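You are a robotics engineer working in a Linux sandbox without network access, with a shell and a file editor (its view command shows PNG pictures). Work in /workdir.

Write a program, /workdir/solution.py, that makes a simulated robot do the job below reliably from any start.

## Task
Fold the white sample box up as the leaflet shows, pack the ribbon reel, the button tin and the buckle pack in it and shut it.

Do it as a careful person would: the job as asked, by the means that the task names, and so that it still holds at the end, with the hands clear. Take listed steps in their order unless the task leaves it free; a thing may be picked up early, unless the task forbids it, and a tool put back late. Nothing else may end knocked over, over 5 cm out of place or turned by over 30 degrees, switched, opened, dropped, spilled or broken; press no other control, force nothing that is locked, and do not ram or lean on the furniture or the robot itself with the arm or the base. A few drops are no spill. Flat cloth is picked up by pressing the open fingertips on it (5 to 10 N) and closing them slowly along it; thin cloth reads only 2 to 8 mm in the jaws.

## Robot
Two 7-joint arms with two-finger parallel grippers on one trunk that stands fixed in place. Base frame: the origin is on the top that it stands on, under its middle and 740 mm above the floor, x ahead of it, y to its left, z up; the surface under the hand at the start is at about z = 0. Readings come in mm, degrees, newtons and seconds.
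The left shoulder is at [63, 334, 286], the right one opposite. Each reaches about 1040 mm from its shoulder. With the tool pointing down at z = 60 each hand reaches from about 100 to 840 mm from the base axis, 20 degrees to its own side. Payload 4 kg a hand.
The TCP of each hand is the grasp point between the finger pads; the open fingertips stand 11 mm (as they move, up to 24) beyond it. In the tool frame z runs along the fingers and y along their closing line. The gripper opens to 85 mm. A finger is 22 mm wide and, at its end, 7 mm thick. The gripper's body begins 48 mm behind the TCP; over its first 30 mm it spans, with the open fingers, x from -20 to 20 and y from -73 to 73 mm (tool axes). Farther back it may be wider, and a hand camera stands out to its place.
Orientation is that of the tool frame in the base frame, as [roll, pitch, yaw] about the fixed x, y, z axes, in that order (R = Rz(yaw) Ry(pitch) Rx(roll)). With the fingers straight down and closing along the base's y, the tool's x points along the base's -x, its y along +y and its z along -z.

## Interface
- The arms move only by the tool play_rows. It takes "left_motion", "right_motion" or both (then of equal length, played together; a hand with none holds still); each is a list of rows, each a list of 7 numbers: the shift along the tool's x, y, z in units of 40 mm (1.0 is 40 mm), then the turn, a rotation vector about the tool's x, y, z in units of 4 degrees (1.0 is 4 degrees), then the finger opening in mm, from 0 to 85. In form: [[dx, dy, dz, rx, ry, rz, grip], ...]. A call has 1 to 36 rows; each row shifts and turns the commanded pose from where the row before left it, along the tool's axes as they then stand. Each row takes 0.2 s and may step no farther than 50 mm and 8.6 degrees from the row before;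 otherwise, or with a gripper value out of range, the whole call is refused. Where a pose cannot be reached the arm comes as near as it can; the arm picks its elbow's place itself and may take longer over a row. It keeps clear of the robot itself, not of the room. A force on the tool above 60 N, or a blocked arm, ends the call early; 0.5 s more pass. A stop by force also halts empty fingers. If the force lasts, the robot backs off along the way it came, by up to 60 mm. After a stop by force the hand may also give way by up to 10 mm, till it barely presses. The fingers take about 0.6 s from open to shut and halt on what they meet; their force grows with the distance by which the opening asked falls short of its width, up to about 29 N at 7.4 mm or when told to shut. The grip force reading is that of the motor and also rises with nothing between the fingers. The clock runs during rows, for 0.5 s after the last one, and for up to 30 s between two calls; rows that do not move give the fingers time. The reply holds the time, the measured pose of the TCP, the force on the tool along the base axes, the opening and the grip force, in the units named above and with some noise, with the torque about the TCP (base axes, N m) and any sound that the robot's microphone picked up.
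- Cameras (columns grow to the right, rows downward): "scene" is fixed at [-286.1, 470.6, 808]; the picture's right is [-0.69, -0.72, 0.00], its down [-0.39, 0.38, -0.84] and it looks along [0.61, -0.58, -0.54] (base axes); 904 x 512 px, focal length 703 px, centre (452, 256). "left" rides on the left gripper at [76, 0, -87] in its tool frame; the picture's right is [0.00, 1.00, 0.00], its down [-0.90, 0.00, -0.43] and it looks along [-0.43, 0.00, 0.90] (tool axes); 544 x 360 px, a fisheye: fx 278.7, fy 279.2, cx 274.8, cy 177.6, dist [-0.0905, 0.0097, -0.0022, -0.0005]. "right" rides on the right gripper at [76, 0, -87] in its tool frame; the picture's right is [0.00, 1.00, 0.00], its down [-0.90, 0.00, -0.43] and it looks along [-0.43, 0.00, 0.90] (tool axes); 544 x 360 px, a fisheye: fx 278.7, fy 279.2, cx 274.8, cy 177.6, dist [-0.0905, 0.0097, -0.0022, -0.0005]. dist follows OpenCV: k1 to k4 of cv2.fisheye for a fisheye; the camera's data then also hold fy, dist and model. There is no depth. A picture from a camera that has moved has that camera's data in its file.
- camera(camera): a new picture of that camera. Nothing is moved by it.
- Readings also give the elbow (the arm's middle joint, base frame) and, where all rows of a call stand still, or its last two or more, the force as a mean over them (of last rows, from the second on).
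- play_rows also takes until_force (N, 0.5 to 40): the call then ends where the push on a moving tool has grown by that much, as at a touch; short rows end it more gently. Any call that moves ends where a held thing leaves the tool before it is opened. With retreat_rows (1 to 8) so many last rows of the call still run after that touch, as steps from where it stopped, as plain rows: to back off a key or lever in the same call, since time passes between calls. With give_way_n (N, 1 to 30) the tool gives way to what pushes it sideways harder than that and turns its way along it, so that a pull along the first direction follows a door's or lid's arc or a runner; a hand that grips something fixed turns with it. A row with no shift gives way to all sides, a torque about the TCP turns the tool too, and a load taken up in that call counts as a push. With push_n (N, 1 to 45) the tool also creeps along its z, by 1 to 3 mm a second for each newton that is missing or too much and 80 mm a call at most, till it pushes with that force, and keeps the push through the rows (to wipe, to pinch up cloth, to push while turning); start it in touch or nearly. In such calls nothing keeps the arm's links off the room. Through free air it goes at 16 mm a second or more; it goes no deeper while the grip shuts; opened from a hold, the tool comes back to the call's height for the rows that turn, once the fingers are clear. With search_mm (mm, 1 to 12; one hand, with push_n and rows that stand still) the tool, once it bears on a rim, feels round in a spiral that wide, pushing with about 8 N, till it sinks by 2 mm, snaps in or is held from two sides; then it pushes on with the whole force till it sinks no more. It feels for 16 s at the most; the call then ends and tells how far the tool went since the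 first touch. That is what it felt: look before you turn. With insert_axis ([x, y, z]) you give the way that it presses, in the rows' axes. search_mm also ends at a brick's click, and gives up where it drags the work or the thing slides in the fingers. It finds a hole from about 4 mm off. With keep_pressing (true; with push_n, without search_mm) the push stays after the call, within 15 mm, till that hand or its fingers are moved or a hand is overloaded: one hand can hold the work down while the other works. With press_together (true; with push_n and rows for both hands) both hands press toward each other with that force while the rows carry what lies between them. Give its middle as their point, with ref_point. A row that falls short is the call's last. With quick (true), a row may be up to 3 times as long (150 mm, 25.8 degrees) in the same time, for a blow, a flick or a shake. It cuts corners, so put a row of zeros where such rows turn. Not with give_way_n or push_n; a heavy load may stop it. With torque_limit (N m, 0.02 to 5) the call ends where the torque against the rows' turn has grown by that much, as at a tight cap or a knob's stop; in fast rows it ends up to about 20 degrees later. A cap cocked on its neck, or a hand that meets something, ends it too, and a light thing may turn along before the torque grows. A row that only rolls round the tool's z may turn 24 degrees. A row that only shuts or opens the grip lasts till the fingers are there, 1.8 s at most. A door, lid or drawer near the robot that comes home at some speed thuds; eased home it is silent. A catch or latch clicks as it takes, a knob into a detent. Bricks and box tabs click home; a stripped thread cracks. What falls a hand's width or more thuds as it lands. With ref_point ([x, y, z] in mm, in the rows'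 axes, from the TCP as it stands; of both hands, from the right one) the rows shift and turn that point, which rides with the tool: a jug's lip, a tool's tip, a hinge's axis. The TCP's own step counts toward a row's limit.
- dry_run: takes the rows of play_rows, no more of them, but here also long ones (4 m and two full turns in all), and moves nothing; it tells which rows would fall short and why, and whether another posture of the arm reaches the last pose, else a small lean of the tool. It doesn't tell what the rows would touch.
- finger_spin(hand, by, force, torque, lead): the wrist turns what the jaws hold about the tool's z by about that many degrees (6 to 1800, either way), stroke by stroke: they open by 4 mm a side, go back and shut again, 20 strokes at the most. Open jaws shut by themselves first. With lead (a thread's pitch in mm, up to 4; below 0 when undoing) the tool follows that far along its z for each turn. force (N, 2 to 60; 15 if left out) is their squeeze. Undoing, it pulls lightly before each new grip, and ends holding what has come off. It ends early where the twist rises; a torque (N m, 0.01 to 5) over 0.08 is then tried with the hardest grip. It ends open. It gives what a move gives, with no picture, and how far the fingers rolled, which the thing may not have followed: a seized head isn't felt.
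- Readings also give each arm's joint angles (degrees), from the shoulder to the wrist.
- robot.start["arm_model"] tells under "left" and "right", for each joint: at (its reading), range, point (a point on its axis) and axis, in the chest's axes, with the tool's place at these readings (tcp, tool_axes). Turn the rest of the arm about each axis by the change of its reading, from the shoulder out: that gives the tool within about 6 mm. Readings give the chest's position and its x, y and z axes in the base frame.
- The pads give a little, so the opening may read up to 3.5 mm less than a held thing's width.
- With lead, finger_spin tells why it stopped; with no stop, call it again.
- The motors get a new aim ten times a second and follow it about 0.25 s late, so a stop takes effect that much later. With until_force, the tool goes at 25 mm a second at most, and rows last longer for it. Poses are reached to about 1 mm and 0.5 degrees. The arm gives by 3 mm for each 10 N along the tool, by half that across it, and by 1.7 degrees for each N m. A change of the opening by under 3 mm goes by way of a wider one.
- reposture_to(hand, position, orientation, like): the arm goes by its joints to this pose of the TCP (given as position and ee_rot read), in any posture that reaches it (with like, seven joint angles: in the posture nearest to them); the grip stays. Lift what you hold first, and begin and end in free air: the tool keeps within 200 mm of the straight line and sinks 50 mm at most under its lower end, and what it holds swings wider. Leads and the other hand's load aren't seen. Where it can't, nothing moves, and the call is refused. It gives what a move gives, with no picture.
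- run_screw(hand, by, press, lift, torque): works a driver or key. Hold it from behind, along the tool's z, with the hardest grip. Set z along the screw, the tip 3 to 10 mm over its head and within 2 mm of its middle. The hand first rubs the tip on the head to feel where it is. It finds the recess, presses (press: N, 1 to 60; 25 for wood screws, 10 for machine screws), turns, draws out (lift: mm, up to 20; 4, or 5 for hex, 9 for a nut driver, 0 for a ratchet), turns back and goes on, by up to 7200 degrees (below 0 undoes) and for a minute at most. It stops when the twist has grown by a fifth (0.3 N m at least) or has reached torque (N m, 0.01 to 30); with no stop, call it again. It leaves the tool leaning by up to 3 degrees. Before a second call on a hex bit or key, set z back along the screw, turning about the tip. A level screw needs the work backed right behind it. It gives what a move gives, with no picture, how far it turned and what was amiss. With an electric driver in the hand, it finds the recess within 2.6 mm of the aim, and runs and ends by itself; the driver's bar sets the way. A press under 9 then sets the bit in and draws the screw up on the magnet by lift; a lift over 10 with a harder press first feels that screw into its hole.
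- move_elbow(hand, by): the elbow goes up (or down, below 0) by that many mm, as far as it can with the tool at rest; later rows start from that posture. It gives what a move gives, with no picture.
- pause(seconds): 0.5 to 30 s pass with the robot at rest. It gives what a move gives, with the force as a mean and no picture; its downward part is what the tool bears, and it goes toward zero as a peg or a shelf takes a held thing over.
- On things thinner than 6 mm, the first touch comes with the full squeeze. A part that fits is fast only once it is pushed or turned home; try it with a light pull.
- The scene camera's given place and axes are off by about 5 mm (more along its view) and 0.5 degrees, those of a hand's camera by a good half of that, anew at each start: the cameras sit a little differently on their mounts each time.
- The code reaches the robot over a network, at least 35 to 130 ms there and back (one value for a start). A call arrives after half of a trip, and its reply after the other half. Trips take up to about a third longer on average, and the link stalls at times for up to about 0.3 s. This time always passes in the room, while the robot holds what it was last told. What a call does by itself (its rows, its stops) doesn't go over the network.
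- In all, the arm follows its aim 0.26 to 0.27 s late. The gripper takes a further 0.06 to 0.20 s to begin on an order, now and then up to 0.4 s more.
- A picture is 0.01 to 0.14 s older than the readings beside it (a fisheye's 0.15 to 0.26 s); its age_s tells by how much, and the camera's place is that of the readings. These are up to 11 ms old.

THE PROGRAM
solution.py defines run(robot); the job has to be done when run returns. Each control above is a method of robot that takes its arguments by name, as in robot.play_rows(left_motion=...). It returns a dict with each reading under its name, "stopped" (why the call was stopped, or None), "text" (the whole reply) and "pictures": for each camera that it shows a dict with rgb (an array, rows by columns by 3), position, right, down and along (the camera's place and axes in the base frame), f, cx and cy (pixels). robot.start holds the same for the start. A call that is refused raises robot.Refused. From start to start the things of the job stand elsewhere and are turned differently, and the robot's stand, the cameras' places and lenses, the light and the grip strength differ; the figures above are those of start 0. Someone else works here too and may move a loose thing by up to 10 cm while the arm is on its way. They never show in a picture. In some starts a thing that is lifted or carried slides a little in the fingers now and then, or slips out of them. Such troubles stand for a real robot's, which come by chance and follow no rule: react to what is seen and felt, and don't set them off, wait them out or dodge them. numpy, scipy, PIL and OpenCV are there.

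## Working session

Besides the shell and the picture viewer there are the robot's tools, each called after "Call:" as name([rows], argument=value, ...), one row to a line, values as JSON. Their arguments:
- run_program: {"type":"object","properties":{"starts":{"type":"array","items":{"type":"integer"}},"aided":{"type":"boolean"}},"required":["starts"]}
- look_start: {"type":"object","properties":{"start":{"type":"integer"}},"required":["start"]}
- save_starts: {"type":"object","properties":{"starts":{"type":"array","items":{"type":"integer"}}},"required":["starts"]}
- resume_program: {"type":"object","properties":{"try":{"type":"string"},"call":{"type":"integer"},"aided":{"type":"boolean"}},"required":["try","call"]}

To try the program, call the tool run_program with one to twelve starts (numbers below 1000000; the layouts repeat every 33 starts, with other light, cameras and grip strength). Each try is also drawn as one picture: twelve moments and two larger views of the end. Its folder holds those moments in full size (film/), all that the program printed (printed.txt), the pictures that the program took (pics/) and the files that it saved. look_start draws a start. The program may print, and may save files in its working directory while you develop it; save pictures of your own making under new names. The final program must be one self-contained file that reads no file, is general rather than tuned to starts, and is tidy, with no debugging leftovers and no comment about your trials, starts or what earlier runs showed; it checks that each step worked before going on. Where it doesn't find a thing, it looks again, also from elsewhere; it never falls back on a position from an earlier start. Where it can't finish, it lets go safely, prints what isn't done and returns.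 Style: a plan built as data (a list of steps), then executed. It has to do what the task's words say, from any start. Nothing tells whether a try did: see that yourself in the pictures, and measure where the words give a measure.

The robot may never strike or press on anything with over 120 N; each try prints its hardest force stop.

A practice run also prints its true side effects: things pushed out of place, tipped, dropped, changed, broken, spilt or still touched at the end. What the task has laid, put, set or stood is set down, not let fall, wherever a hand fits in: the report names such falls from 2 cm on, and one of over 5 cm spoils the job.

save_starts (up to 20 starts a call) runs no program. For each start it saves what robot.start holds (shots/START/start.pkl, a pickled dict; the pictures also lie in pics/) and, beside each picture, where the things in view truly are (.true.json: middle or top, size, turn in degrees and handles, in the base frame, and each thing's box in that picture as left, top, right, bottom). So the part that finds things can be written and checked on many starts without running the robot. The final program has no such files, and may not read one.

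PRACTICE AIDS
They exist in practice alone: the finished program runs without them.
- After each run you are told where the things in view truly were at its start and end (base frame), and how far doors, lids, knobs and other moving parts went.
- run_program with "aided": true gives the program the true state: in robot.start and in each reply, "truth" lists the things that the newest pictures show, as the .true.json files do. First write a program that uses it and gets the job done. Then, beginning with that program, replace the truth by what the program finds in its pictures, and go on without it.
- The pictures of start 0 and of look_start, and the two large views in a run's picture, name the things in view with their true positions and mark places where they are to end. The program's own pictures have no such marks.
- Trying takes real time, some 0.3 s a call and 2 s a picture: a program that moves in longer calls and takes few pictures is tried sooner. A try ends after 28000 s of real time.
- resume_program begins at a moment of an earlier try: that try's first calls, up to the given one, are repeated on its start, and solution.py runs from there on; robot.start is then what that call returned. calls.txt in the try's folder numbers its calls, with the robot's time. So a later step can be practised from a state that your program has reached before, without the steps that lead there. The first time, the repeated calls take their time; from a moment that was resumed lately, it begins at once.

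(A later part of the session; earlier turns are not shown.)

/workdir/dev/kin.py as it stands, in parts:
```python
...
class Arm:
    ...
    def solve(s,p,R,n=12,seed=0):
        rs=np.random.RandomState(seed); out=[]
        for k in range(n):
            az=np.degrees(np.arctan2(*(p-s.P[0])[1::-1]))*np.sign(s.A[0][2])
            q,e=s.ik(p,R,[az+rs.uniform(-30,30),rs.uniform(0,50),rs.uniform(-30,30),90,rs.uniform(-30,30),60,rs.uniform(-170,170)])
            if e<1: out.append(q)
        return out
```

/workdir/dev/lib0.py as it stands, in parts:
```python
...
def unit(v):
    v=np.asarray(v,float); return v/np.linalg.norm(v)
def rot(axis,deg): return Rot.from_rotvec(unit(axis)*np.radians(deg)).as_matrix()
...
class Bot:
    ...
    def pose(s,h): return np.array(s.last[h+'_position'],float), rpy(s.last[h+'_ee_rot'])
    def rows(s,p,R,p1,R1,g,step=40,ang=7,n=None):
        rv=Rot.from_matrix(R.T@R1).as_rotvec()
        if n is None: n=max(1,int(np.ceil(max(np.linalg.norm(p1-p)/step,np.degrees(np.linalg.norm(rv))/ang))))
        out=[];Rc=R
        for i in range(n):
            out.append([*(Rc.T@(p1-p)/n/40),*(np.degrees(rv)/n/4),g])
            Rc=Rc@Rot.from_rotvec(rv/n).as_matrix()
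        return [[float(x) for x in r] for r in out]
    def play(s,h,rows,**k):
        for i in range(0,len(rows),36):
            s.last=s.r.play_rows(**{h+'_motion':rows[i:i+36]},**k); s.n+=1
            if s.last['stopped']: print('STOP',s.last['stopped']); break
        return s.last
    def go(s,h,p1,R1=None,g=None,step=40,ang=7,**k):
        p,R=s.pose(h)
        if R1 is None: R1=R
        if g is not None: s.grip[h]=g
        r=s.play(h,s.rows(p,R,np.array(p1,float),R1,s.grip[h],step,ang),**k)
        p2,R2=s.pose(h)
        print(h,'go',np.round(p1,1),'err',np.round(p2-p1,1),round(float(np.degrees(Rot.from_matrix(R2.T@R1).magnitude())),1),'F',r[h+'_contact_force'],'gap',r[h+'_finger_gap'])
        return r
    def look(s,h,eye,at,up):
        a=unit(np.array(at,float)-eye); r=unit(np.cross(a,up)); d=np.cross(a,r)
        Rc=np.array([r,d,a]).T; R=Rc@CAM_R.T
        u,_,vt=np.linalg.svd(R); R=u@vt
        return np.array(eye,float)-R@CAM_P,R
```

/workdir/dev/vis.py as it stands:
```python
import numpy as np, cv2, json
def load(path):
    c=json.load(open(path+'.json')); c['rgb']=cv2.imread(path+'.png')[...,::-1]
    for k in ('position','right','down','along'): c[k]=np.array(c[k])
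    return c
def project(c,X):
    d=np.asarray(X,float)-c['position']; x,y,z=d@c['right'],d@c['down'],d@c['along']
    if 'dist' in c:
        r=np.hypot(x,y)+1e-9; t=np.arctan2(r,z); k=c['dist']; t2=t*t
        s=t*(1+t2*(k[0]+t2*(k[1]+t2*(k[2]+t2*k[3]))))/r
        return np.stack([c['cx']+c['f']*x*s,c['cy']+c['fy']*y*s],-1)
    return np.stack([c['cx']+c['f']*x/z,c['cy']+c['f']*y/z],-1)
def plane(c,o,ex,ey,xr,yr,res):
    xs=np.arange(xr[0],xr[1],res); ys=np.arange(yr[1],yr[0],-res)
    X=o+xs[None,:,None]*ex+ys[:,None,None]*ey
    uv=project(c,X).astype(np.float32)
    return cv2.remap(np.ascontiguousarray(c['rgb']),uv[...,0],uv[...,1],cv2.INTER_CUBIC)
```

View /workdir/pics/leaf2.png

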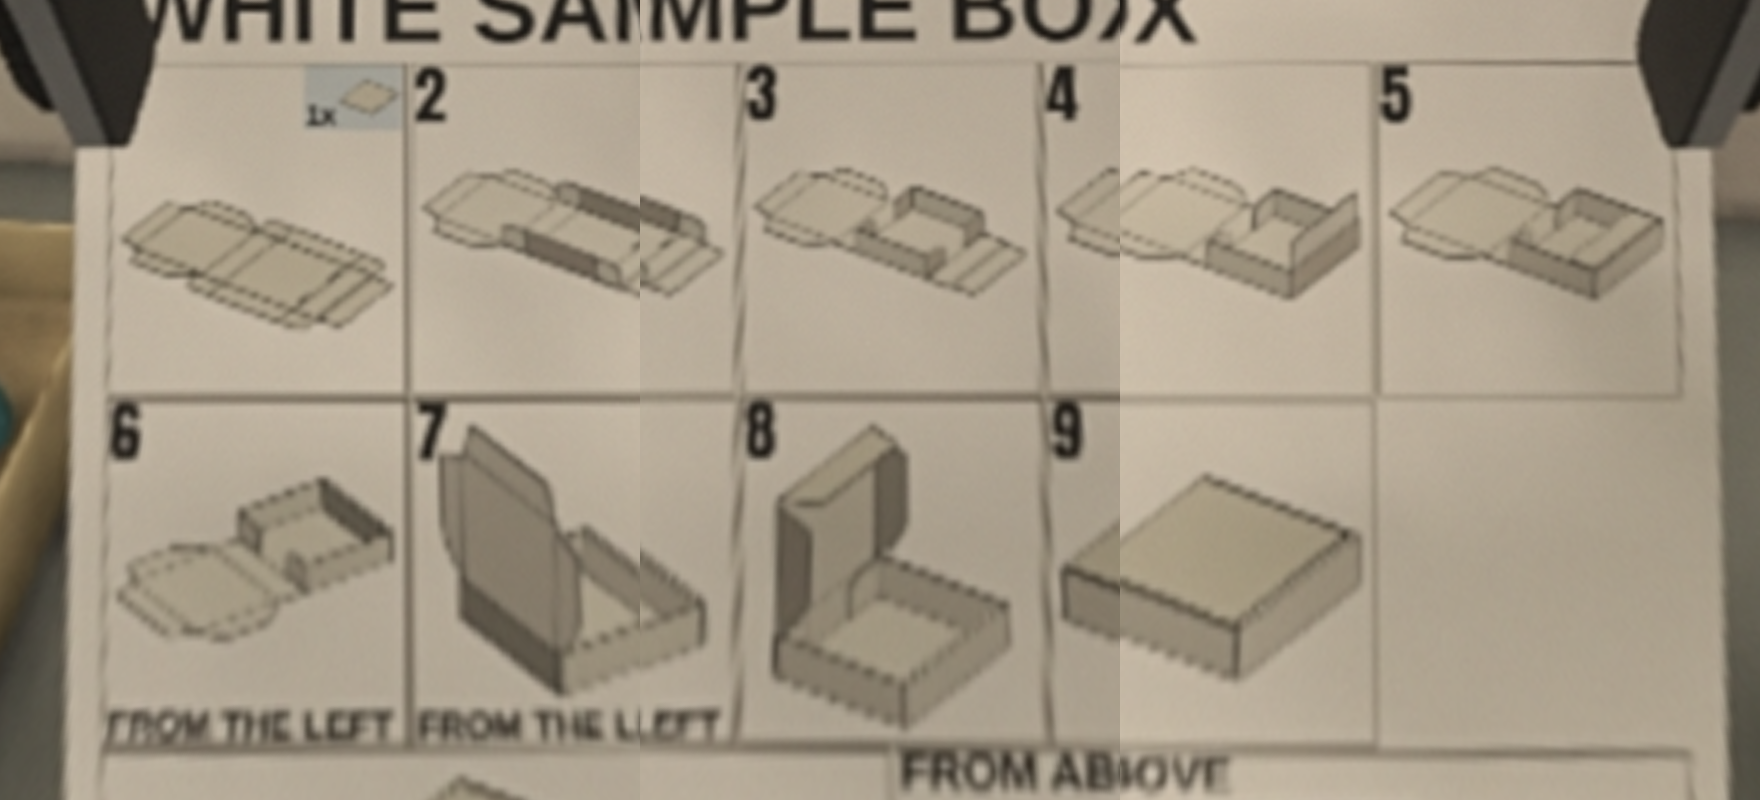

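```bash
cd /workdir && python3 -c "
import sys; sys.path.insert(0,'dev')
from vis import *
import glob
F=sorted(glob.glob('runs/004_start1/pics/*_right.png'))[5:]
bc=np.array([501,-284,3.]); ex=np.array([np.cos(np.radians(76)),np.sin(np.radians(76)),0]); ey=np.array([-ex[1],ex[0],0])
ims=[plane(load(f[:-4]),bc,ex,ey,(-170,170),(-230,370),0.5) for f in F]
for im in ims:
    for x in range(-150,151,50): cv2.line(im,(int((x+170)*2),0),(int((x+170)*2),15),(255,0,0));cv2.putText(im,str(x),(int((x+170)*2),28),0,.4,(255,0,0))
    for y in range(-200,351,50): cv2.line(im,(0,int((370-y)*2)),(15,int((370-y)*2)),(255,0,0));cv2.putText(im,str(y),(18,int((370-y)*2)),0,.4,(255,0,0))
cv2.imwrite('pics/blank.png',np.hstack(ims)[...,::-1])
"
python3 -c "
import json,glob,os,numpy as np
from collections import defaultdict
D=defaultdict(list)
for s in sorted(int(x) for x in os.listdir('/workdir/shots')):
    T={}
    for c in ['scene','left','right']:
        for t in json.load(open(f'/workdir/shots/{s}/pics/000_{c}.true.json'))['things']:
            T[t['name']]=t
    b=T['white sample box']; 
    # yaw from pivots
    a=np.radians(b['yaw']); R=np.array([[np.cos(a),np.sin(a),0],[-np.sin(a),np.cos(a),0],[0,0,1]]); o=np.array(T['white sample box inside']['top'])*[1,1,0]
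    for n,t in T.items():
        if 'pivot' in t:
            D[n].append(np.r_[R@(t['pivot']-o),R@(t['centre']-o),R@t['axis'],R@(t['handles'][0]-o) if 'handles' in t else [0,0,0]])
    D['box'].append(np.r_[R@(b['centre']-o)])
np.set_printoptions(precision=1,suppress=True,linewidth=200)
for n,v in D.items(): print(n,len(v),np.mean(v,0))
"
```

```text
white sample box right lid wing 18 [ 92.1 217.9   2.  112.1 220.8   2.    0.   -1.    0.  127.  232.7   2. ]
white sample box inner wall 24 [   0.  -146.     2.    -0.  -171.1    2.    -1.     0.     0.    -0.1 -188.2    2. ]
white sample box right back ear 23 [122.9  81.5   2.  122.2 110.1   2.    1.    0.    0.  118.  132.1   2. ]
white sample box left front ear 28 [-122.7  -85.     2.  -122.  -114.2    2.    -1.    -0.     0.  -111.8 -136.9    2. ]
white sample box wall top 28 [   0.  -139.1    2.     0.  -142.8    2.    -1.    -0.     0.     0.     0.     0. ]
white sample box lid 16 [ -0.  136.    2.    0.1 217.7   2.    1.    0.    0.    0.    0.    0. ]
white sample box front wall 28 [   0.   -88.2    2.     0.  -113.9    2.    -1.    -0.     0.     0.     0.     0. ]
white sample box back wall 26 [  0.1  85.    2.   -0.1 110.7   2.    1.    0.    0.    0.    0.    0. ]
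white sample box lid flap 9 [  0.3 298.9   2.    0.4 320.3   2.    1.    0.    0.    0.3 333.8   2. ]
white sample box right side 28 [ 96.5  -1.5   2.  122.3  -1.6   2.   -0.   -1.    0.    0.    0.    0. ]
box 37 [ 0.1 -1.6  2. ]
white sample box left side 25 [ -96.4   -1.7    2.  -122.2   -1.6    2.    -0.     1.     0.     0.     0.     0. ]
white sample box left back ear 21 [-122.8   81.4    2.  -122.1  110.1    2.     1.     0.     0.  -111.9  131.9    2. ]
white sample box right front ear 25 [ 122.8  -84.7    2.   122.2 -113.9    2.    -1.    -0.     0.   117.9 -136.6    2. ]
white sample box left lid wing 15 [ -92.1  217.6    2.  -112.   220.8    2.    -0.     1.     0.  -127.1  232.7    2. ]
```

View /workdir/pics/blank.png

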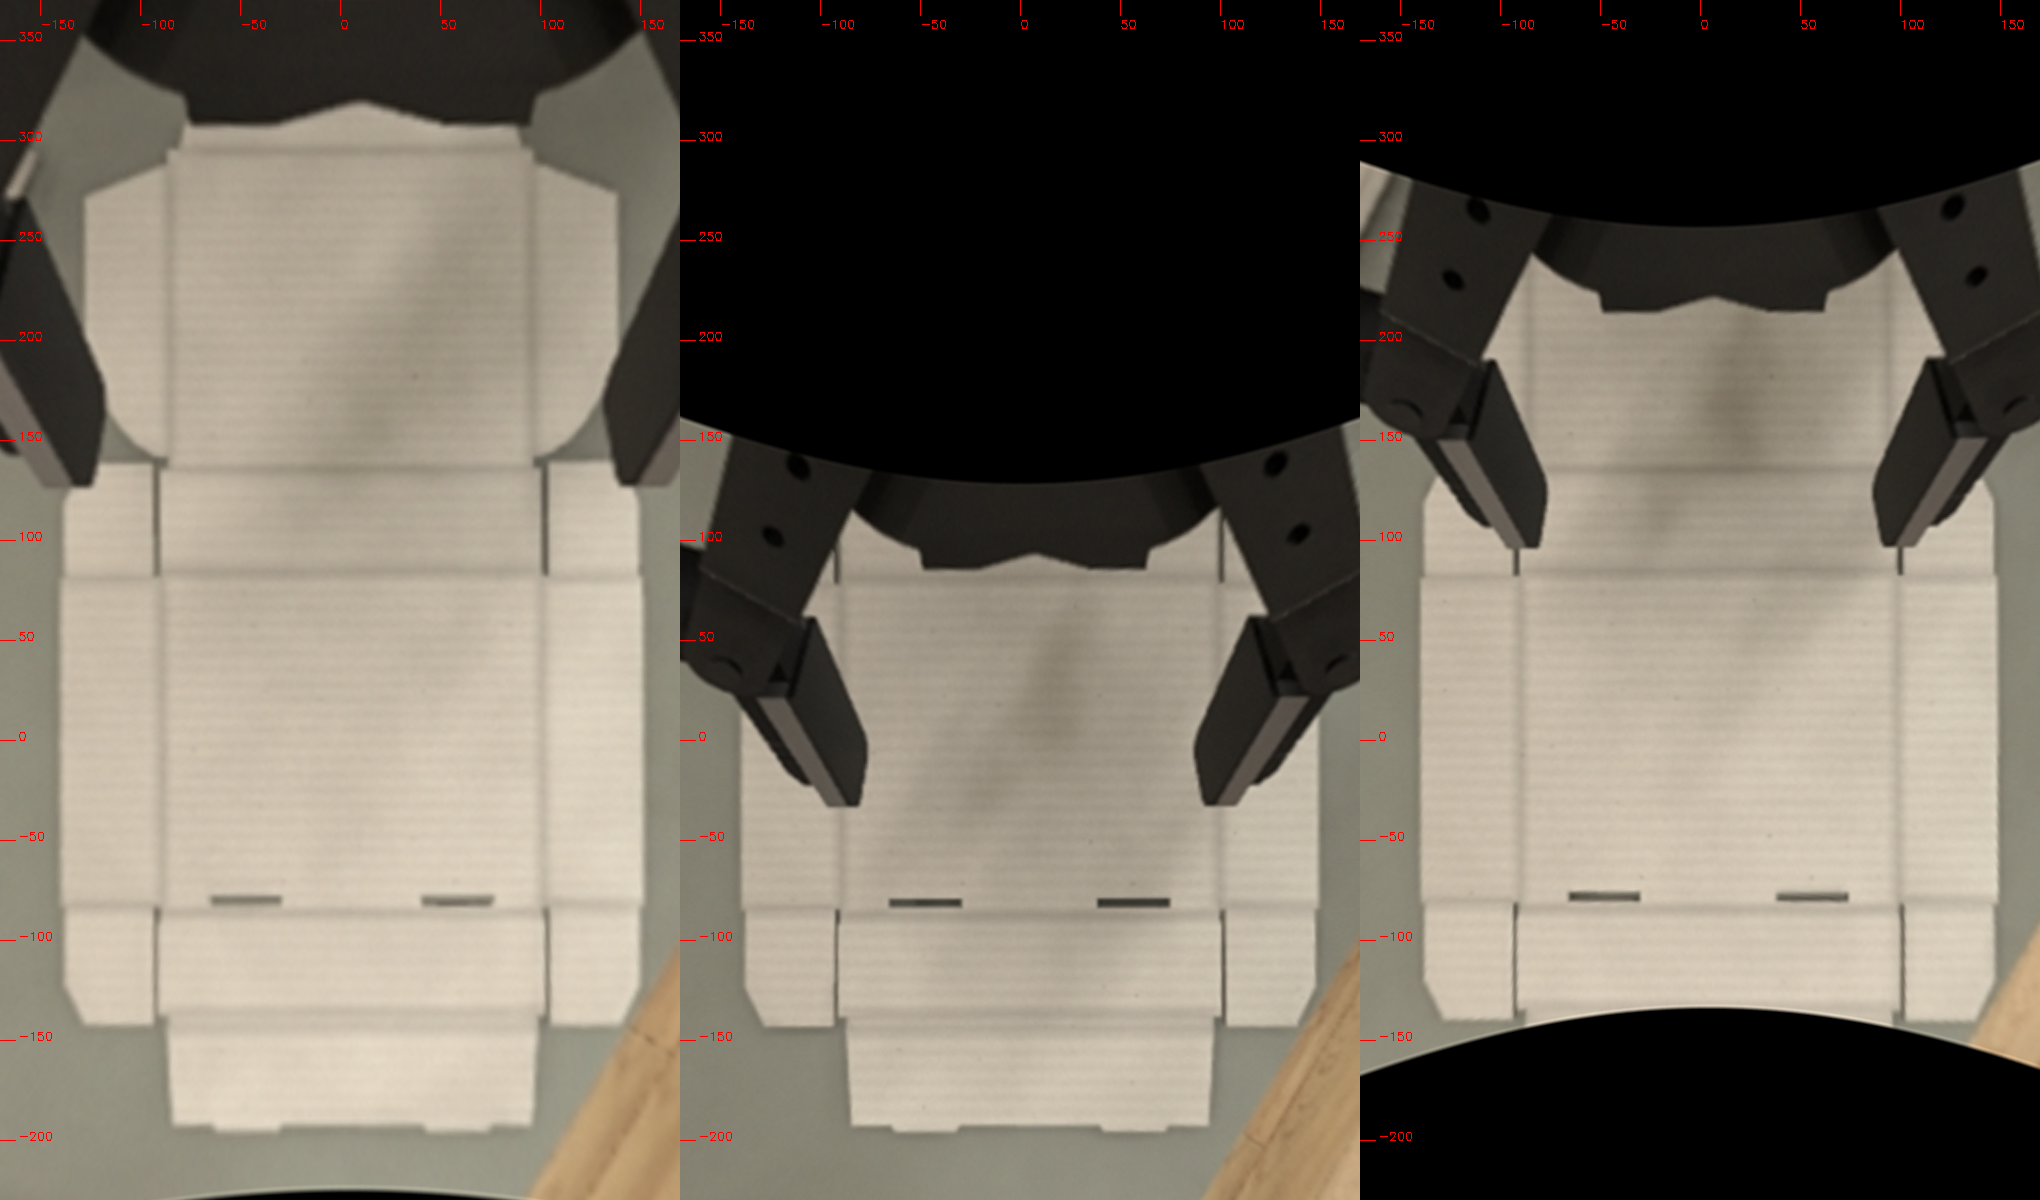

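```bash
cd /workdir && python3 -c "
import sys; sys.path.insert(0,'dev')
from vis import *
ims=[]
for s in [27,3,19,9,22,14,17,31]:
    c=load(f'shots/{s}/pics/000_scene')
    # up = +x, left = +y
    im=plane(c,np.zeros(3),np.array([0,-1.,0]),np.array([1.,0,0]),(-1000,1000),(-700,1100),4)
    px=lambda x,y:(int((1000-y)/4),int((1100-x)/4))
    for x in range(-600,1100,200):
        for y in range(-800,1000,200): cv2.circle(im,px(x,y),1,(255,0,0),-1)
    for y in (-330,0,330): cv2.circle(im,px(60 if y else 0,y),11,(0,0,255),1)
    cv2.putText(im,str(s),(10,30),0,1,(255,0,0),2); ims.append(im)
cv2.imwrite('pics/maps.png',np.vstack([np.hstack(ims[:4]),np.hstack(ims[4:])])[...,::-1])
"
```

```text
(no output)
```

View /workdir/pics/maps.png

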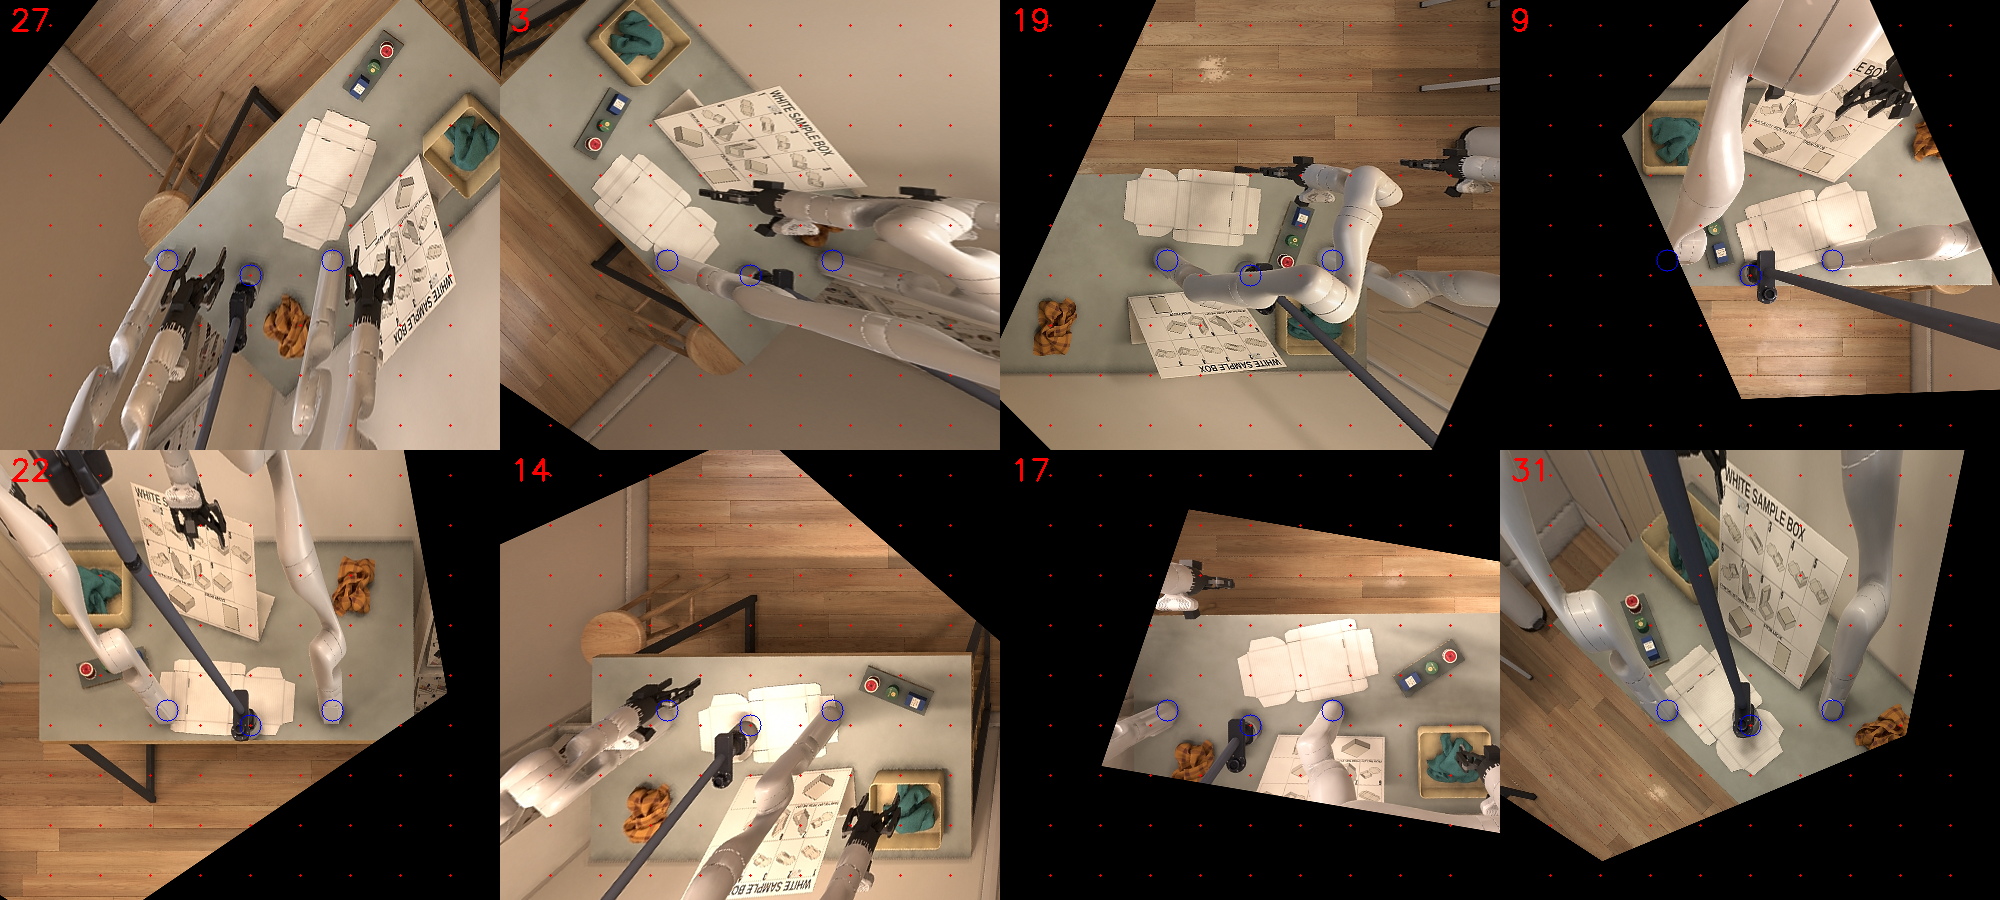

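```bash
cd /workdir
cat > dev/lib1.py <<'EOF'
Z=np.array([0,0,1.])
def tool(xdir,lean=None,deg=0):
    """tool pointing down with its x along xdir; then the hand leans by deg toward lean"""
    x=unit(xdir); R=np.array([x,np.cross(-Z,x),-Z]).T
    return R if lean is None or deg==0 else rot(np.cross(Z,lean),deg)@R
class Dev(Bot):
    def __init__(s,robot):
        super().__init__(robot); s.arm={h:Arm(robot.start,h) for h in ('left','right')} if 'arm_model' in robot.start else pickle.load(open('/workdir/dev/arms.pkl','rb'))
        s.T={}; s.note(robot.start)
    def note(s,r):
        for t in r.get('truth') or []: s.T[t['name'].replace('white sample box','').strip() or 'box']=t
    def state(s,cams=('scene',)):
        seen={}
        for c in cams:
            r=s.r.camera(camera=c); s.note(r)
            for t in r.get('truth') or []: seen[t['name'].replace('white sample box','').strip() or 'box']=t
        b=s.T['box']; print('  STATE',b['centre'],b['yaw'],b['tilt'],{n:t['now'] for n,t in seen.items() if 'now' in t and abs(t['now'])>0.5})
    def frame(s):
        b=s.T['box']; a=np.radians(b['yaw']); s.o=np.array([*b['centre'][:2],0.]); s.ex=np.array([np.cos(a),np.sin(a),0]); s.ey=np.cross(Z,s.ex)
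    def B(s,x,y,z=0): return s.o+x*s.ex+y*s.ey+z*Z
    def inB(s,p): d=np.array(p)-s.o; return np.round([d@s.ex,d@s.ey,d[2]],1)
    def rep(s,h,p,R,g=None):
        if g is not None and g!=s.grip[h]:
            s.grip[h]=g; s.play(h,[[0,0,0,0,0,0,g]])
        S=s.arm[h].solve(np.array(p,float),R)
        if not S: print('NO IK',h,p); return False
        q=min(S,key=lambda q:abs(q[2])+abs(q[4])+0.3*abs(q[6]))
        try:
            s.last=s.r.reposture_to(hand=h,position=list(map(float,p)),orientation=Rot.from_matrix(R).as_euler('xyz',degrees=True).tolist(),like=q.tolist())
            print(h,'rep',s.last[h+'_joint angles'],np.round(s.pose(h)[0]-p,1),s.last['clock'],s.last['stopped']); return True
        except s.r.Refused as e: print('refused',e)
    def path(s,h,poses,g=None,step=40,ang=7,**k):
        p,R=s.pose(h); rows=[]
        if g is not None: s.grip[h]=g
        for p1,R1 in poses:
            rows+=s.rows(p,R,p1,R1,s.grip[h],step,ang); p,R=p1,R1
        r=s.play(h,rows,**k); p2,R2=s.pose(h)
        print(h,'path',s.inB(p2),'err',np.round(p2-p,1),round(float(np.degrees(Rot.from_matrix(R2.T@R).magnitude())),1),'F',r[h+'_contact_force'],'t',r['clock'])
        return r
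EOF
cat > dev/e2.py <<'EOF'
def run(robot):
    b=Dev(robot); b.frame()
    if b.o[1]>300:
        h='left'; R=tool([-1,0,0])
        b.go(h,b.B(0,0,60),R,g=0)
        b.go(h,b.B(0,0,10),until_force=8); print(b.last['text'])
        b.go(h,b.pose(h)[0]+[0,0,-0.1],push_n=10); print(b.last['text'])
        b.state()
        b.go(h,b.pose(h)[0]-b.ey*60,push_n=10,step=10); b.state()
        b.go(h,b.pose(h)[0]+b.ey*120-b.ex*40,push_n=10,step=10); b.state()
        b.go(h,b.pose(h)[0]+[0,0,100]); b.state()
        return
    h='right'; R=tool([-1,0,0])
    for g in (0,20,40,60,85):
        b.go(h,[330,-330,40],R,g=g)
        b.go(h,[330,-330,0],until_force=3)
        if g==0: print(b.last['text'],b.last.keys())
        r=robot.pause(seconds=0.5); print(r[h+'_position'],r[h+'_contact_force'],r[h+'_finger_gap'])
    b.go(h,[330,-330,200],g=0)
    b.go(h,[400,-150,200])
    for g in (0,85):
      b.go(h,[400,-150,200],g=g)
      for Rr in (tool([-1,0,0]),tool([0,-1,0])):
        b.go(h,[400,-150,200],Rr)
        p,R=b.look('left',np.array([400,130,270.]),[400,-150,270],Z)
        b.rep('left',p,R); robot.camera(camera='left')
EOF
cat dev/lib0.py dev/kin.py dev/lib1.py dev/e2.py > solution.py
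```

```text
(no output)
```

Call:
run_program(starts=[19,5], aided=true)

```text
start 19: the program ran to its end; ended at 38 s after 31 calls; force stops 0; side effects: none; picture: runs/005_start19/film.png
truly, at the start (base frame, mm): white sample box middle [265.0, 145.0, 2.0], turned -5.0 degrees; ribbon reel middle [53.0, -144.0, 19.0], turned -110.0 degrees; white sample box inside top [265.0, 146.0, 3.0], turned -5.0 degrees; button tin middle [133.0, -173.0, 18.0], turned -110.0 degrees; buckle pack middle [225.0, -206.0, 18.0], turned -110.0 degrees; white sample box right side middle [386.0, 134.0, 2.0], turned to -0.0 degrees (shut 90.0, open 0.0); white sample box right front ear middle [376.0, 22.0, 2.0], turned to -0.0 degrees (shut 90.0, open 0.0); white sample box right back ear middle [396.0, 245.0, 2.0], turned to 0.0 degrees (shut 90.0, open 0.0); white sample box front wall middle [254.0, 33.0, 2.0], turned to -0.0 degrees (shut 90.0, open 0.0); white sample box wall top middle [252.0, 4.0, 2.0], turned to -0.0 degrees (shut 90.0, open 0.0); white sample box inner wall middle [249.0, -24.0, 2.0], turned to -0.0 degrees (shut 90.0, open 0.0); white sample box back wall middle [275.0, 257.0, 2.0], turned to -0.0 degrees (shut 90.0, open 0.0); white sample box right lid wing middle [396.0, 356.0, 2.0], turned to 0.0 degrees (shut 90.0, open 0.0); white sample box left side middle [143.0, 156.0, 2.0], turned to 0.0 degrees (shut 90.0, open 0.0); white sample box lid middle [285.0, 363.0, 2.0], turned to 0.0 degrees (shut 90.0, open 0.0); white sample box left front ear middle [133.0, 44.0, 2.0], turned to -0.0 degrees (shut 90.0, open 0.0)
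truly, at the end (base frame, mm): white sample box middle [265.0, 145.0, 2.0], turned -5.0 degrees; ribbon reel middle [53.0, -144.0, 19.0], turned -110.0 degrees; white sample box inside top [265.0, 146.0, 3.0], turned -5.0 degrees; button tin middle [133.0, -173.0, 18.0], turned -110.0 degrees; buckle pack middle [225.0, -206.0, 18.0], turned -110.0 degrees; white sample box right front ear middle [376.0, 22.0, 2.0], turned to -0.0 degrees (shut 90.0, open 0.0); white sample box inner wall middle [249.0, -24.0, 2.0], turned to -0.0 degrees (shut 90.0, open 0.0); white sample box right side middle [386.0, 134.0, 2.0], turned to -0.0 degrees (shut 90.0, open 0.0); white sample box wall top middle [252.0, 4.0, 2.0], turned to -0.0 degrees (shut 90.0, open 0.0); white sample box front wall middle [254.0, 33.0, 2.0], turned to -0.0 degrees (shut 90.0, open 0.0); white sample box right back ear middle [396.0, 245.0, 2.0], turned to 0.0 degrees (shut 90.0, open 0.0); trimmings board middle [143.0, -176.0, 5.0], turned -110.0 degrees; white sample box back wall middle [275.0, 257.0, 2.0], turned to -0.0 degrees (shut 90.0, open 0.0); white sample box left front ear middle [133.0, 44.0, 2.0], turned to -0.0 degrees (shut 90.0, open 0.0); white sample box right lid wing middle [396.0, 356.0, 2.0], turned to 0.0 degrees (shut 90.0, open 0.0); white sample box left side middle [143.0, 156.0, 2.0], turned to 0.0 degrees (shut 90.0, open 0.0)
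truly, parts that move: white sample box right side turns from 90 (shut) to 0 (open) degrees: -0 at the start, -0 to -0 on the way, -0 at the end; white sample box right front ear turns from 90 (shut) to 0 (open) degrees: -0 at the start, -0 to -0 on the way, -0 at the end; white sample box right back ear turns from 90 (shut) to 0 (open) degrees: 0 at the start, 0 to 0 on the way, 0 at the end; white sample box front wall turns from 90 (shut) to 0 (open) degrees: -0 at the start, -0 to -0 on the way, -0 at the end; white sample box wall top turns from 90 (shut) to 0 (open) degrees: -0 at the start, -0 to -0 on the way, -0 at the end; white sample box inner wall turns from 90 (shut) to 0 (open) degrees: -0 at the start, -0 to -0 on the way, -0 at the end; white sample box back wall turns from 90 (shut) to 0 (open) degrees: -0 at the start, -0 to -0 on the way, -0 at the end; white sample box right lid wing turns from 90 (shut) to 0 (open) degrees: 0 at the start, 0 to 0 on the way, 0 at the end
ht_joint angles', 'right_elbow', "right joints allow a turn about the tool's z of", 'chest position', 'chest axes', 'stopped in row 2 (right hand)', 'truth', 'pictures'])
[329.4, -329.3, 23.9] [0.2, -0.4, 0.0] 0.0
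right go [ 330 -330   40] err [0.3 0.  0. ] 0.2 F [0.5, -0.6, 0.3] gap 20.1
STOP stopped in row 2 (right hand): the force on the tool changed by as much as was asked; the commanded pose now lies on the row's line, as far along as the tool got
right go [ 330 -330    0] err [-0.8  0.1 24.1] 0.1 F [-0.9, -0.2, 2.4] gap 20.1
[329.2, -329.9, 24.2] [-0.1, -1.6, 1.5] 20.1
right go [ 330 -330   40] err [ 0.5 -0.8 -0.2] 0.6 F [-0.4, -0.1, 0.3] gap 40.0
STOP stopped in row 1 (right hand): the force on the tool changed by as much as was asked; the commanded pose now lies on the row's line, as far along as the tool got
right go [ 330 -330    0] err [ 0.5  0.  22.8] 0.1 F [-0.4, -0.4, 1.3] gap 40.0
[330.5, -329.9, 22.9] [0.1, -0.3, 0.7] 40.0
right go [ 330 -330   40] err [ 0.  -0.6 -0.4] 0.2 F [0.2, 0.6, 0.2] gap 60.1
STOP stopped in row 1 (right hand): the force on the tool changed by as much as was asked; the commanded pose now lies on the row's line, as far along as the tool got
right go [ 330 -330    0] err [ 0.5 -0.4 18.8] 0.1 F [0.0, 0.8, 1.6] gap 60.1
[330.5, -330.4, 18.9] [-0.2, 0.4, -0.2] 60.1
right go [ 330 -330   40] err [ 0.3  0.  -0.2] 0.4 F [-0.8, 0.1, -0.2] gap 85.4
STOP stopped in row 1 (right hand): the force on the tool changed by as much as was asked; the commanded pose now lies on the row's line, as far along as the tool got
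right go [ 330 -330    0] err [-0.1 -0.1 11.2] 0.2 F [0.1, 0.6, 1.5] gap 85.4
[330.4, -329.2, 11.3] [0.7, -0.8, 0.5] 85.4
right go [ 330 -330  200] err [-1.5 -0.6  0.1] 0.3 F [0.2, -0.9, -0.1] gap 0.0
right go [ 400 -150  200] err [ 2.1  1.2 -0.1] 0.5 F [0.6, -0.2, 0.0] gap 0.0
right go [ 400 -150  200] err [ 0.  -0.2 -0.4] 0.4 F [1.3, 0.2, 0.2] gap 0.0
right go [ 400 -150  200] err [ 0.2 -0.3 -0.5] 0.2 F [0.2, 0.0, 0.0] gap 0.0
refused it found no way there; nothing moved
right go [ 400 -150  200] err [-0.7  0.2 -0.6] 0.4 F [-0.2, -0.8, -0.6] gap 0.0
refused it found no way there; nothing moved
right go [ 400 -150  200] err [ 0.2 -0.4  0.6] 0.1 F [-0.1, -0.5, -0.3] gap 84.9
right go [ 400 -150  200] err [-0.3  0.2  0. ] 0.1 F [-1.1, 0.3, 0.5] gap 84.9
refused it found no way there; nothing moved
right go [ 400 -150  200] err [-0.5 -0.1 -0.2] 0.4 F [-0.9, 0.0, 0.6] gap 84.9
refused it found no way there; nothing moved

start 5: the program ran to its end; ended at 12 s after 10 calls; force stops 0; side effects: none; picture: runs/005_start5/film.png
truly, at the start (base frame, mm): white sample box middle [321.0, 434.0, 2.0], turned 105.0 degrees; ribbon reel middle [478.0, 697.0, 19.0], turned -135.0 degrees; white sample box inside top [319.0, 434.0, 3.0], turned 105.0 degrees; button tin middle [538.0, 637.0, 18.0], turned -135.0 degrees; buckle pack middle [607.0, 568.0, 18.0], turned -135.0 degrees; sample box leaflet middle [553.0, 112.0, 133.0], turned -121.0 degrees; white sample box right front ear middle [398.0, 581.0, 2.0], turned to -0.0 degrees (shut 90.0, open 0.0); trimmings board middle [545.0, 630.0, 5.0], turned -135.0 degrees; white sample box right side middle [289.0, 552.0, 2.0], turned to 0.0 degrees (shut 90.0, open 0.0); white sample box wall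 top middle [457.0, 470.0, 2.0], turned to -0.0 degrees (shut 90.0, open 0.0); white sample box front wall middle [429.0, 463.0, 2.0], turned to -0.0 degrees (shut 90.0, open 0.0); white sample box inner wall middle [485.0, 478.0, 2.0], turned to -0.0 degrees (shut 90.0, open 0.0); white sample box right back ear middle [182.0, 523.0, 2.0], turned to 0.0 degrees (shut 90.0, open 0.0); white sample box left side middle [352.0, 316.0, 2.0], turned to 0.0 degrees (shut 90.0, open 0.0); white sample box left back ear middle [244.0, 287.0, 2.0], turned to 0.0 degrees (shut 90.0, open 0.0); white sample box left front ear middle [461.0, 345.0, 2.0], turned to -0.0 degrees (shut 90.0, open 0.0)
truly, at the end (base frame, mm): white sample box middle [300.0, 407.0, 2.0], turned 104.0 degrees; ribbon reel middle [478.0, 697.0, 19.0], turned -135.0 degrees; white sample box inside top [298.0, 406.0, 3.0], turned 104.0 degrees; button tin middle [538.0, 637.0, 18.0], turned -135.0 degrees; buckle pack middle [607.0, 568.0, 18.0], turned -135.0 degrees; white sample box back wall middle [190.0, 380.0, 2.0], turned to 0.0 degrees (shut 90.0, open 0.0); white sample box left side middle [329.0, 288.0, 2.0], turned to 0.2 degrees (shut 90.0, open 0.0); white sample box front wall middle [409.0, 433.0, 2.0], turned to 0.0 degrees (shut 90.0, open 0.0); white sample box right side middle [271.0, 525.0, 2.0], turned to 0.3 degrees (shut 90.0, open 0.0); white sample box left back ear middle [220.0, 262.0, 2.0], turned to 0.3 degrees (shut 90.0, open 0.0); white sample box wall top middle [437.0, 440.0, 2.0], turned to 0.0 degrees (shut 90.0, open 0.0); white sample box left front ear middle [438.0, 315.0, 2.0], turned to 0.0 degrees (shut 90.0, open 0.0); white sample box right back ear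 middle [162.0, 499.0, 2.0], turned to 0.3 degrees (shut 90.0, open 0.0); white sample box inner wall middle [464.0, 447.0, 2.0], turned to -0.0 degrees (shut 90.0, open 0.0); white sample box right front ear middle [380.0, 552.0, 2.0], turned to 0.0 degrees (shut 90.0, open 0.0); white sample box lid middle [87.0, 355.0, 2.0], turned to -0.0 degrees (shut 90.0, open 0.0)
truly, parts that move: white sample box right front ear turns from 90 (shut) to 0 (open) degrees: -0 at the start, -0 to -0 on the way, 0 at the end; white sample box right side turns from 90 (shut) to 0 (open) degrees: 0 at the start, 0 to 0.3 on the way, 0.3 at the end; white sample box wall top turns from 90 (shut) to 0 (open) degrees: -0 at the start, -0 to -0 on the way, 0 at the end; white sample box front wall turns from 90 (shut) to 0 (open) degrees: -0 at the start, -0 to 0.1 on the way, 0 at the end; white sample box inner wall turns from 90 (shut) to 0 (open) degrees: -0 at the start, -0 to -0 on the way, -0 at the end; white sample box right back ear turns from 90 (shut) to 0 (open) degrees: 0 at the start, 0 to 0.3 on the way, 0.3 at the end; white sample box left side turns from 90 (shut) to 0 (open) degrees: 0 at the start, 0 to 0.2 on the way, 0.2 at the end; white sample box left back ear turns from 90 (shut) to 0 (open) degrees: 0 at the start, 0 to 0.3 on the way, 0.3 at the end
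left go [321. 434.  60.] err [ 0.4 -1.5 -1.7] 0.2 F [-0.2, -0.3, 0.3] gap 0.0
STOP stopped in row 2 (left hand): the force on the tool changed by as much as was asked; the commanded pose now lies on the row's line, as far along as the tool got
left go [321. 434.  10.] err [ 0.   0.7 16.8] 0.1 F [-0.2, 1.0, 1.5] gap 0.0
clock: 4.8
left_position: [321.0, 434.7, 26.8]
left_ee_rot: [179.9, 0.0, -179.9]
left_contact_force: [-0.2, 1.0, 1.5]
left_moment: [-0.01, -0.01, -0.01]
left_finger_gap: 0.0
left_grip_force: 26.7
left_joint angles: [-15.3, 31.5, 8.9, 137.5, -22.1, 12.2, -135.5]
left_elbow: [270.3, 393.9, 642.9]
right_position: [375.3, 28.3, 326.1]
right_ee_rot: [179.9, 0.0, -180.0]
right_contact_force: [0.4, 0.0, 0.6]
right_moment: [-0.02, -0.02, -0.02]
right_finger_gap: 85.2
right_grip_force: 0.1
right_joint angles: [52.3, 23.0, 6.1, 73.9, -2.5, 83.2, 133.5]
right_elbow: [164.8, -202.4, 673.8]
left joints allow a turn about the tool's z of: [360.0, -90.0]
chest position: [-0.1, -0.0, 285.7]
chest axes: [[1.0, 0.0, 0.0], [0.0, 1.0, 0.0], [0.0, 0.0, 1.0]]
stopped in row 2 (left hand): the force on the tool changed by as much as was asked; the commanded pose now lies on the row's line, as far along as the tool got
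left go [321.  434.7  26.7] err [0. 0. 0.] 0.0 F [-1.0, 0.1, 8.5] gap 0.0
clock: 5.7
left_position: [321.0, 434.7, 26.7]
left_ee_rot: [179.9, 0.0, -179.9]
left_contact_force: [-1.0, 0.1, 8.5]
left_moment: [0.0, 0.03, 0.0]
left_finger_gap: 0.0
left_grip_force: 27.1
left_joint angles: [-15.4, 31.5, 8.8, 137.6, -22.2, 12.0, -135.4]
left_elbow: [274.6, 394.2, 644.3]
right_position: [375.3, 28.2, 326.1]
right_ee_rot: [179.9, 0.0, -180.0]
right_contact_force: [-0.3, -0.7, 1.0]
right_moment: [-0.02, 0.0, 0.01]
right_finger_gap: 85.2
right_grip_force: 0.1
right_joint angles: [52.3, 23.0, 6.1, 73.9, -2.5, 83.2, 133.5]
right_elbow: [164.8, -202.4, 673.8]
left joints allow a turn about the tool's z of: [360.0, -90.0]
chest position: [-0.1, -0.0, 285.7]
chest axes: [[1.0, 0.0, 0.0001], [0.0, 1.0, 0.0001], [-0.0001, -0.0001, 1.0]]
  STATE [321.0, 434.0, 2.0] 105.0 0 {}
left go [379.  450.2  26.7] err [-1.1 -0.4  0.2] 0.2 F [-5.1, -1.3, 9.9] gap 0.0
  STATE [348.0, 440.0, 2.0] 105.0 0 {}
left go [272.3 380.1  26.9] err [21.7 14.3 -0.1] 0.7 F [2.3, 2.0, 9.8] gap 0.0
  STATE [300.0, 407.0, 2.0] 104.0 0 {}
left go [294.  394.4 126.8] err [-2.2 -4.  -2.5] 0.5 F [0.2, -0.1, 0.1] gap 0.0
  STATE [300.0, 407.0, 2.0] 104.0 0 {}
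```

```bash
cd /workdir && grep -v "^[lr].*_\|^chest" runs/005_start19/printed.txt | head -12 | cut -c1-300; ls runs/005_start5/film
```

```text
right go [ 330 -330   40] err [-0.8 -0.3  1.1] 0.2 F [-0.3, 0.3, -0.3] gap 0.0
STOP stopped in row 2 (right hand): the force on the tool changed by as much as was asked; the commanded pose now lies on the row's line, as far along as the tool got
right go [ 330 -330    0] err [-0.8  0.8 23.9] 0.1 F [-0.8, 0.5, 1.6] gap 0.0
clock: 3.6
right joints allow a turn about the tool's z of: [70.0, -360.0]
stopped in row 2 (right hand): the force on the tool changed by as much as was asked; the commanded pose now lies on the row's line, as far along as the tool got dict_keys(['stopped', 'text', 'clock', 'left_position', 'left_ee_rot', 'left_contact_force', 'left_moment', 'left_finger_gap', 'left_grip_
[329.4, -329.3, 23.9] [0.2, -0.4, 0.0] 0.0
right go [ 330 -330   40] err [0.3 0.  0. ] 0.2 F [0.5, -0.6, 0.3] gap 20.1
STOP stopped in row 2 (right hand): the force on the tool changed by as much as was asked; the commanded pose now lies on the row's line, as far along as the tool got
right go [ 330 -330    0] err [-0.8  0.1 24.1] 0.1 F [-0.9, -0.2, 2.4] gap 20.1
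[329.2, -329.9, 24.2] [-0.1, -1.6, 1.5] 20.1
right go [ 330 -330   40] err [ 0.5 -0.8 -0.2] 0.6 F [-0.4, -0.1, 0.3] gap 40.0
00_0s.png
01_6s.png
02_6s.png
03_6s.png
04_6s.png
05_8s.png
06_8s.png
07_11s.png
08_11s.png
09_12s.png
10_12s.png
11_12s.png
```

View /workdir/runs/005_start5/film.png

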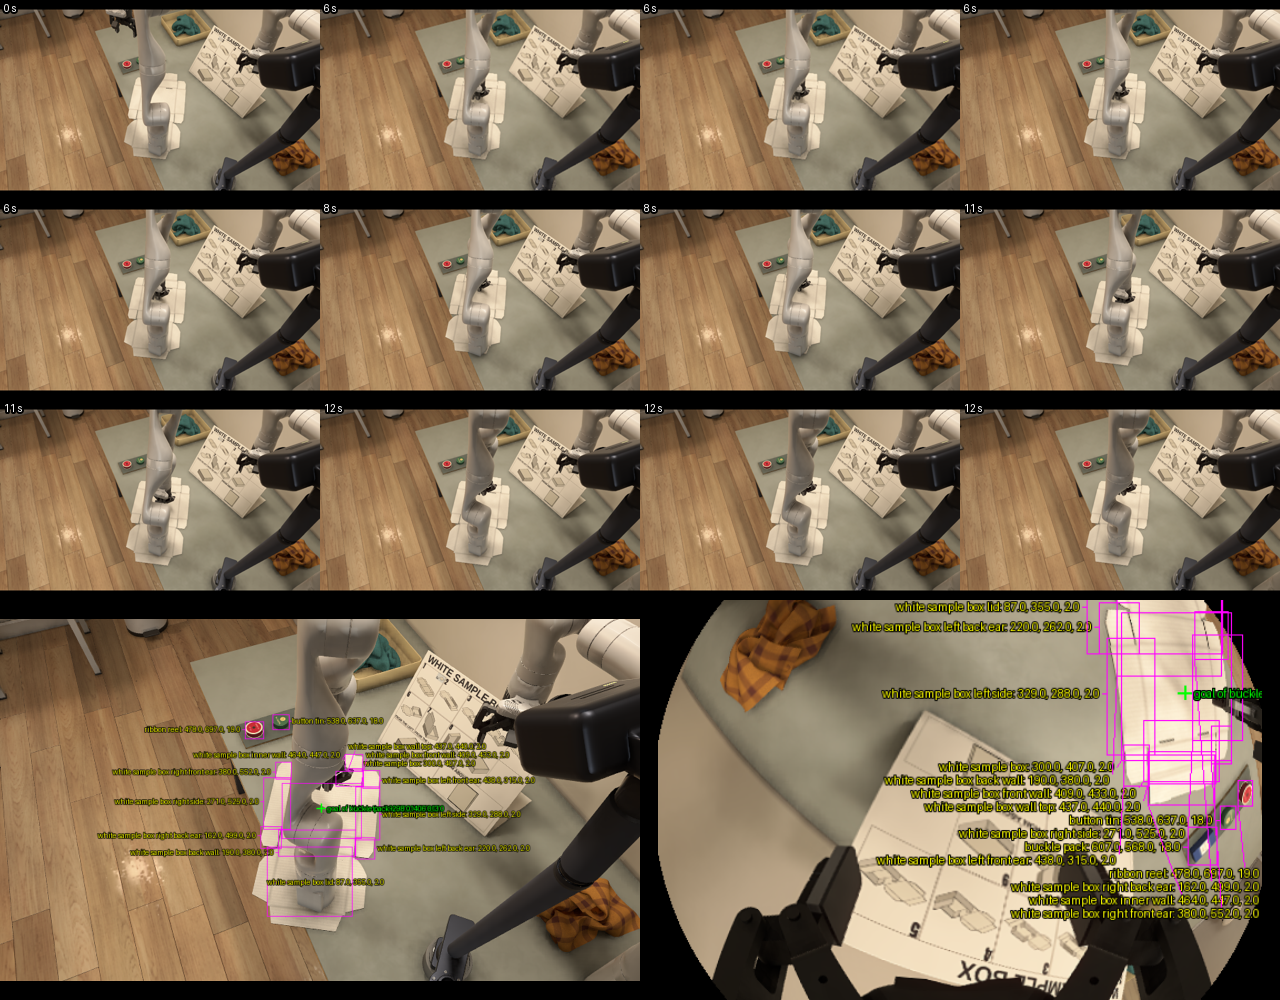

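```bash
cd /workdir && python3 - <<'EOF'
import pickle,sys
exec(open('dev/lib0.py').read()); exec(open('dev/kin.py').read())
d=pickle.load(open('shots/0/start.pkl','rb'))
pickle.dump({k:d[k] for k in ('arm_model','chest axes','chest position')},open('dev/arms.pkl','wb'))
s=open('dev/lib1.py').read()
s=s.replace("s.arm={h:Arm(robot.start,h) for h in ('left','right')} if 'arm_model' in robot.start else pickle.load(open('/workdir/dev/arms.pkl','rb'))","st=robot.start if 'arm_model' in robot.start else pickle.load(open('/workdir/dev/arms.pkl','rb')); s.arm={h:Arm(st,h) for h in ('left','right')}")
s+='''    def ang(s):
        s.note(s.last); b=s.T['box']
        print('     ',b['centre'],b['yaw'],b['tilt'],{t['name'][17:]:t['now'] for t in s.last['truth'] if 'now' in t and abs(t['now'])>0.5})
    def hold(s,h,pt,R,n=15,g=0):
        c=np.array([0,0,24.]); p=pt-R@c
        s.rep(h,p+60*Z,R,g=g); s.go(h,p+8*Z); s.go(h,p-10*Z,until_force=3)
        s.play(h,[[0,0,0,0,0,0,g]]*4,push_n=n,keep_pressing=True); print('hold',s.last[h+'_contact_force'])
'''
open('dev/lib1.py','w').write(s)
EOF
cat > dev/e3.py <<'EOF'
def run(robot):
    b=Dev(robot); b.frame(); ex,ey=b.ex,b.ey
    b.hold('left',b.B(-30,30,3),tool(unit(ey-0.7*ex),unit(ey-0.7*ex),20))
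    h='right'; c=np.array([-11,0,24.]); R=tool(ex,ex,6)
    P=lambda x,z,R=R:b.B(x,-20,z)-R@c
    b.rep(h,P(165,60),R,g=0)
    b.go(h,P(158,8),R); b.go(h,P(158,-5),R,until_force=2)
    z0=b.inB(b.pose(h)[0]+R@c)[2]; print('z0',z0)
    b.go(h,P(158,z0+0.5),R)
    b.go(h,P(140,z0+0.5),R,step=3,until_force=4); b.ang()
    x0=b.inB(b.pose(h)[0]+R@c)[0]; print('x0',x0, b.last['left_contact_force'])
    prev=0
    for a in (5,10,20,30,45,60,75):
        b.path(h,[(P(x0-51.5+50.5*np.cos(t),z0+0.5+50.5*np.sin(t)),R) for t in np.radians(np.linspace(prev,a,4)[1:])]); prev=a
        print(a,b.last['left_contact_force']); b.ang()
    b.state(('scene','left','right'))
EOF
cat dev/lib0.py dev/kin.py dev/lib1.py dev/e3.py > solution.py
```

```text
(no output)
```

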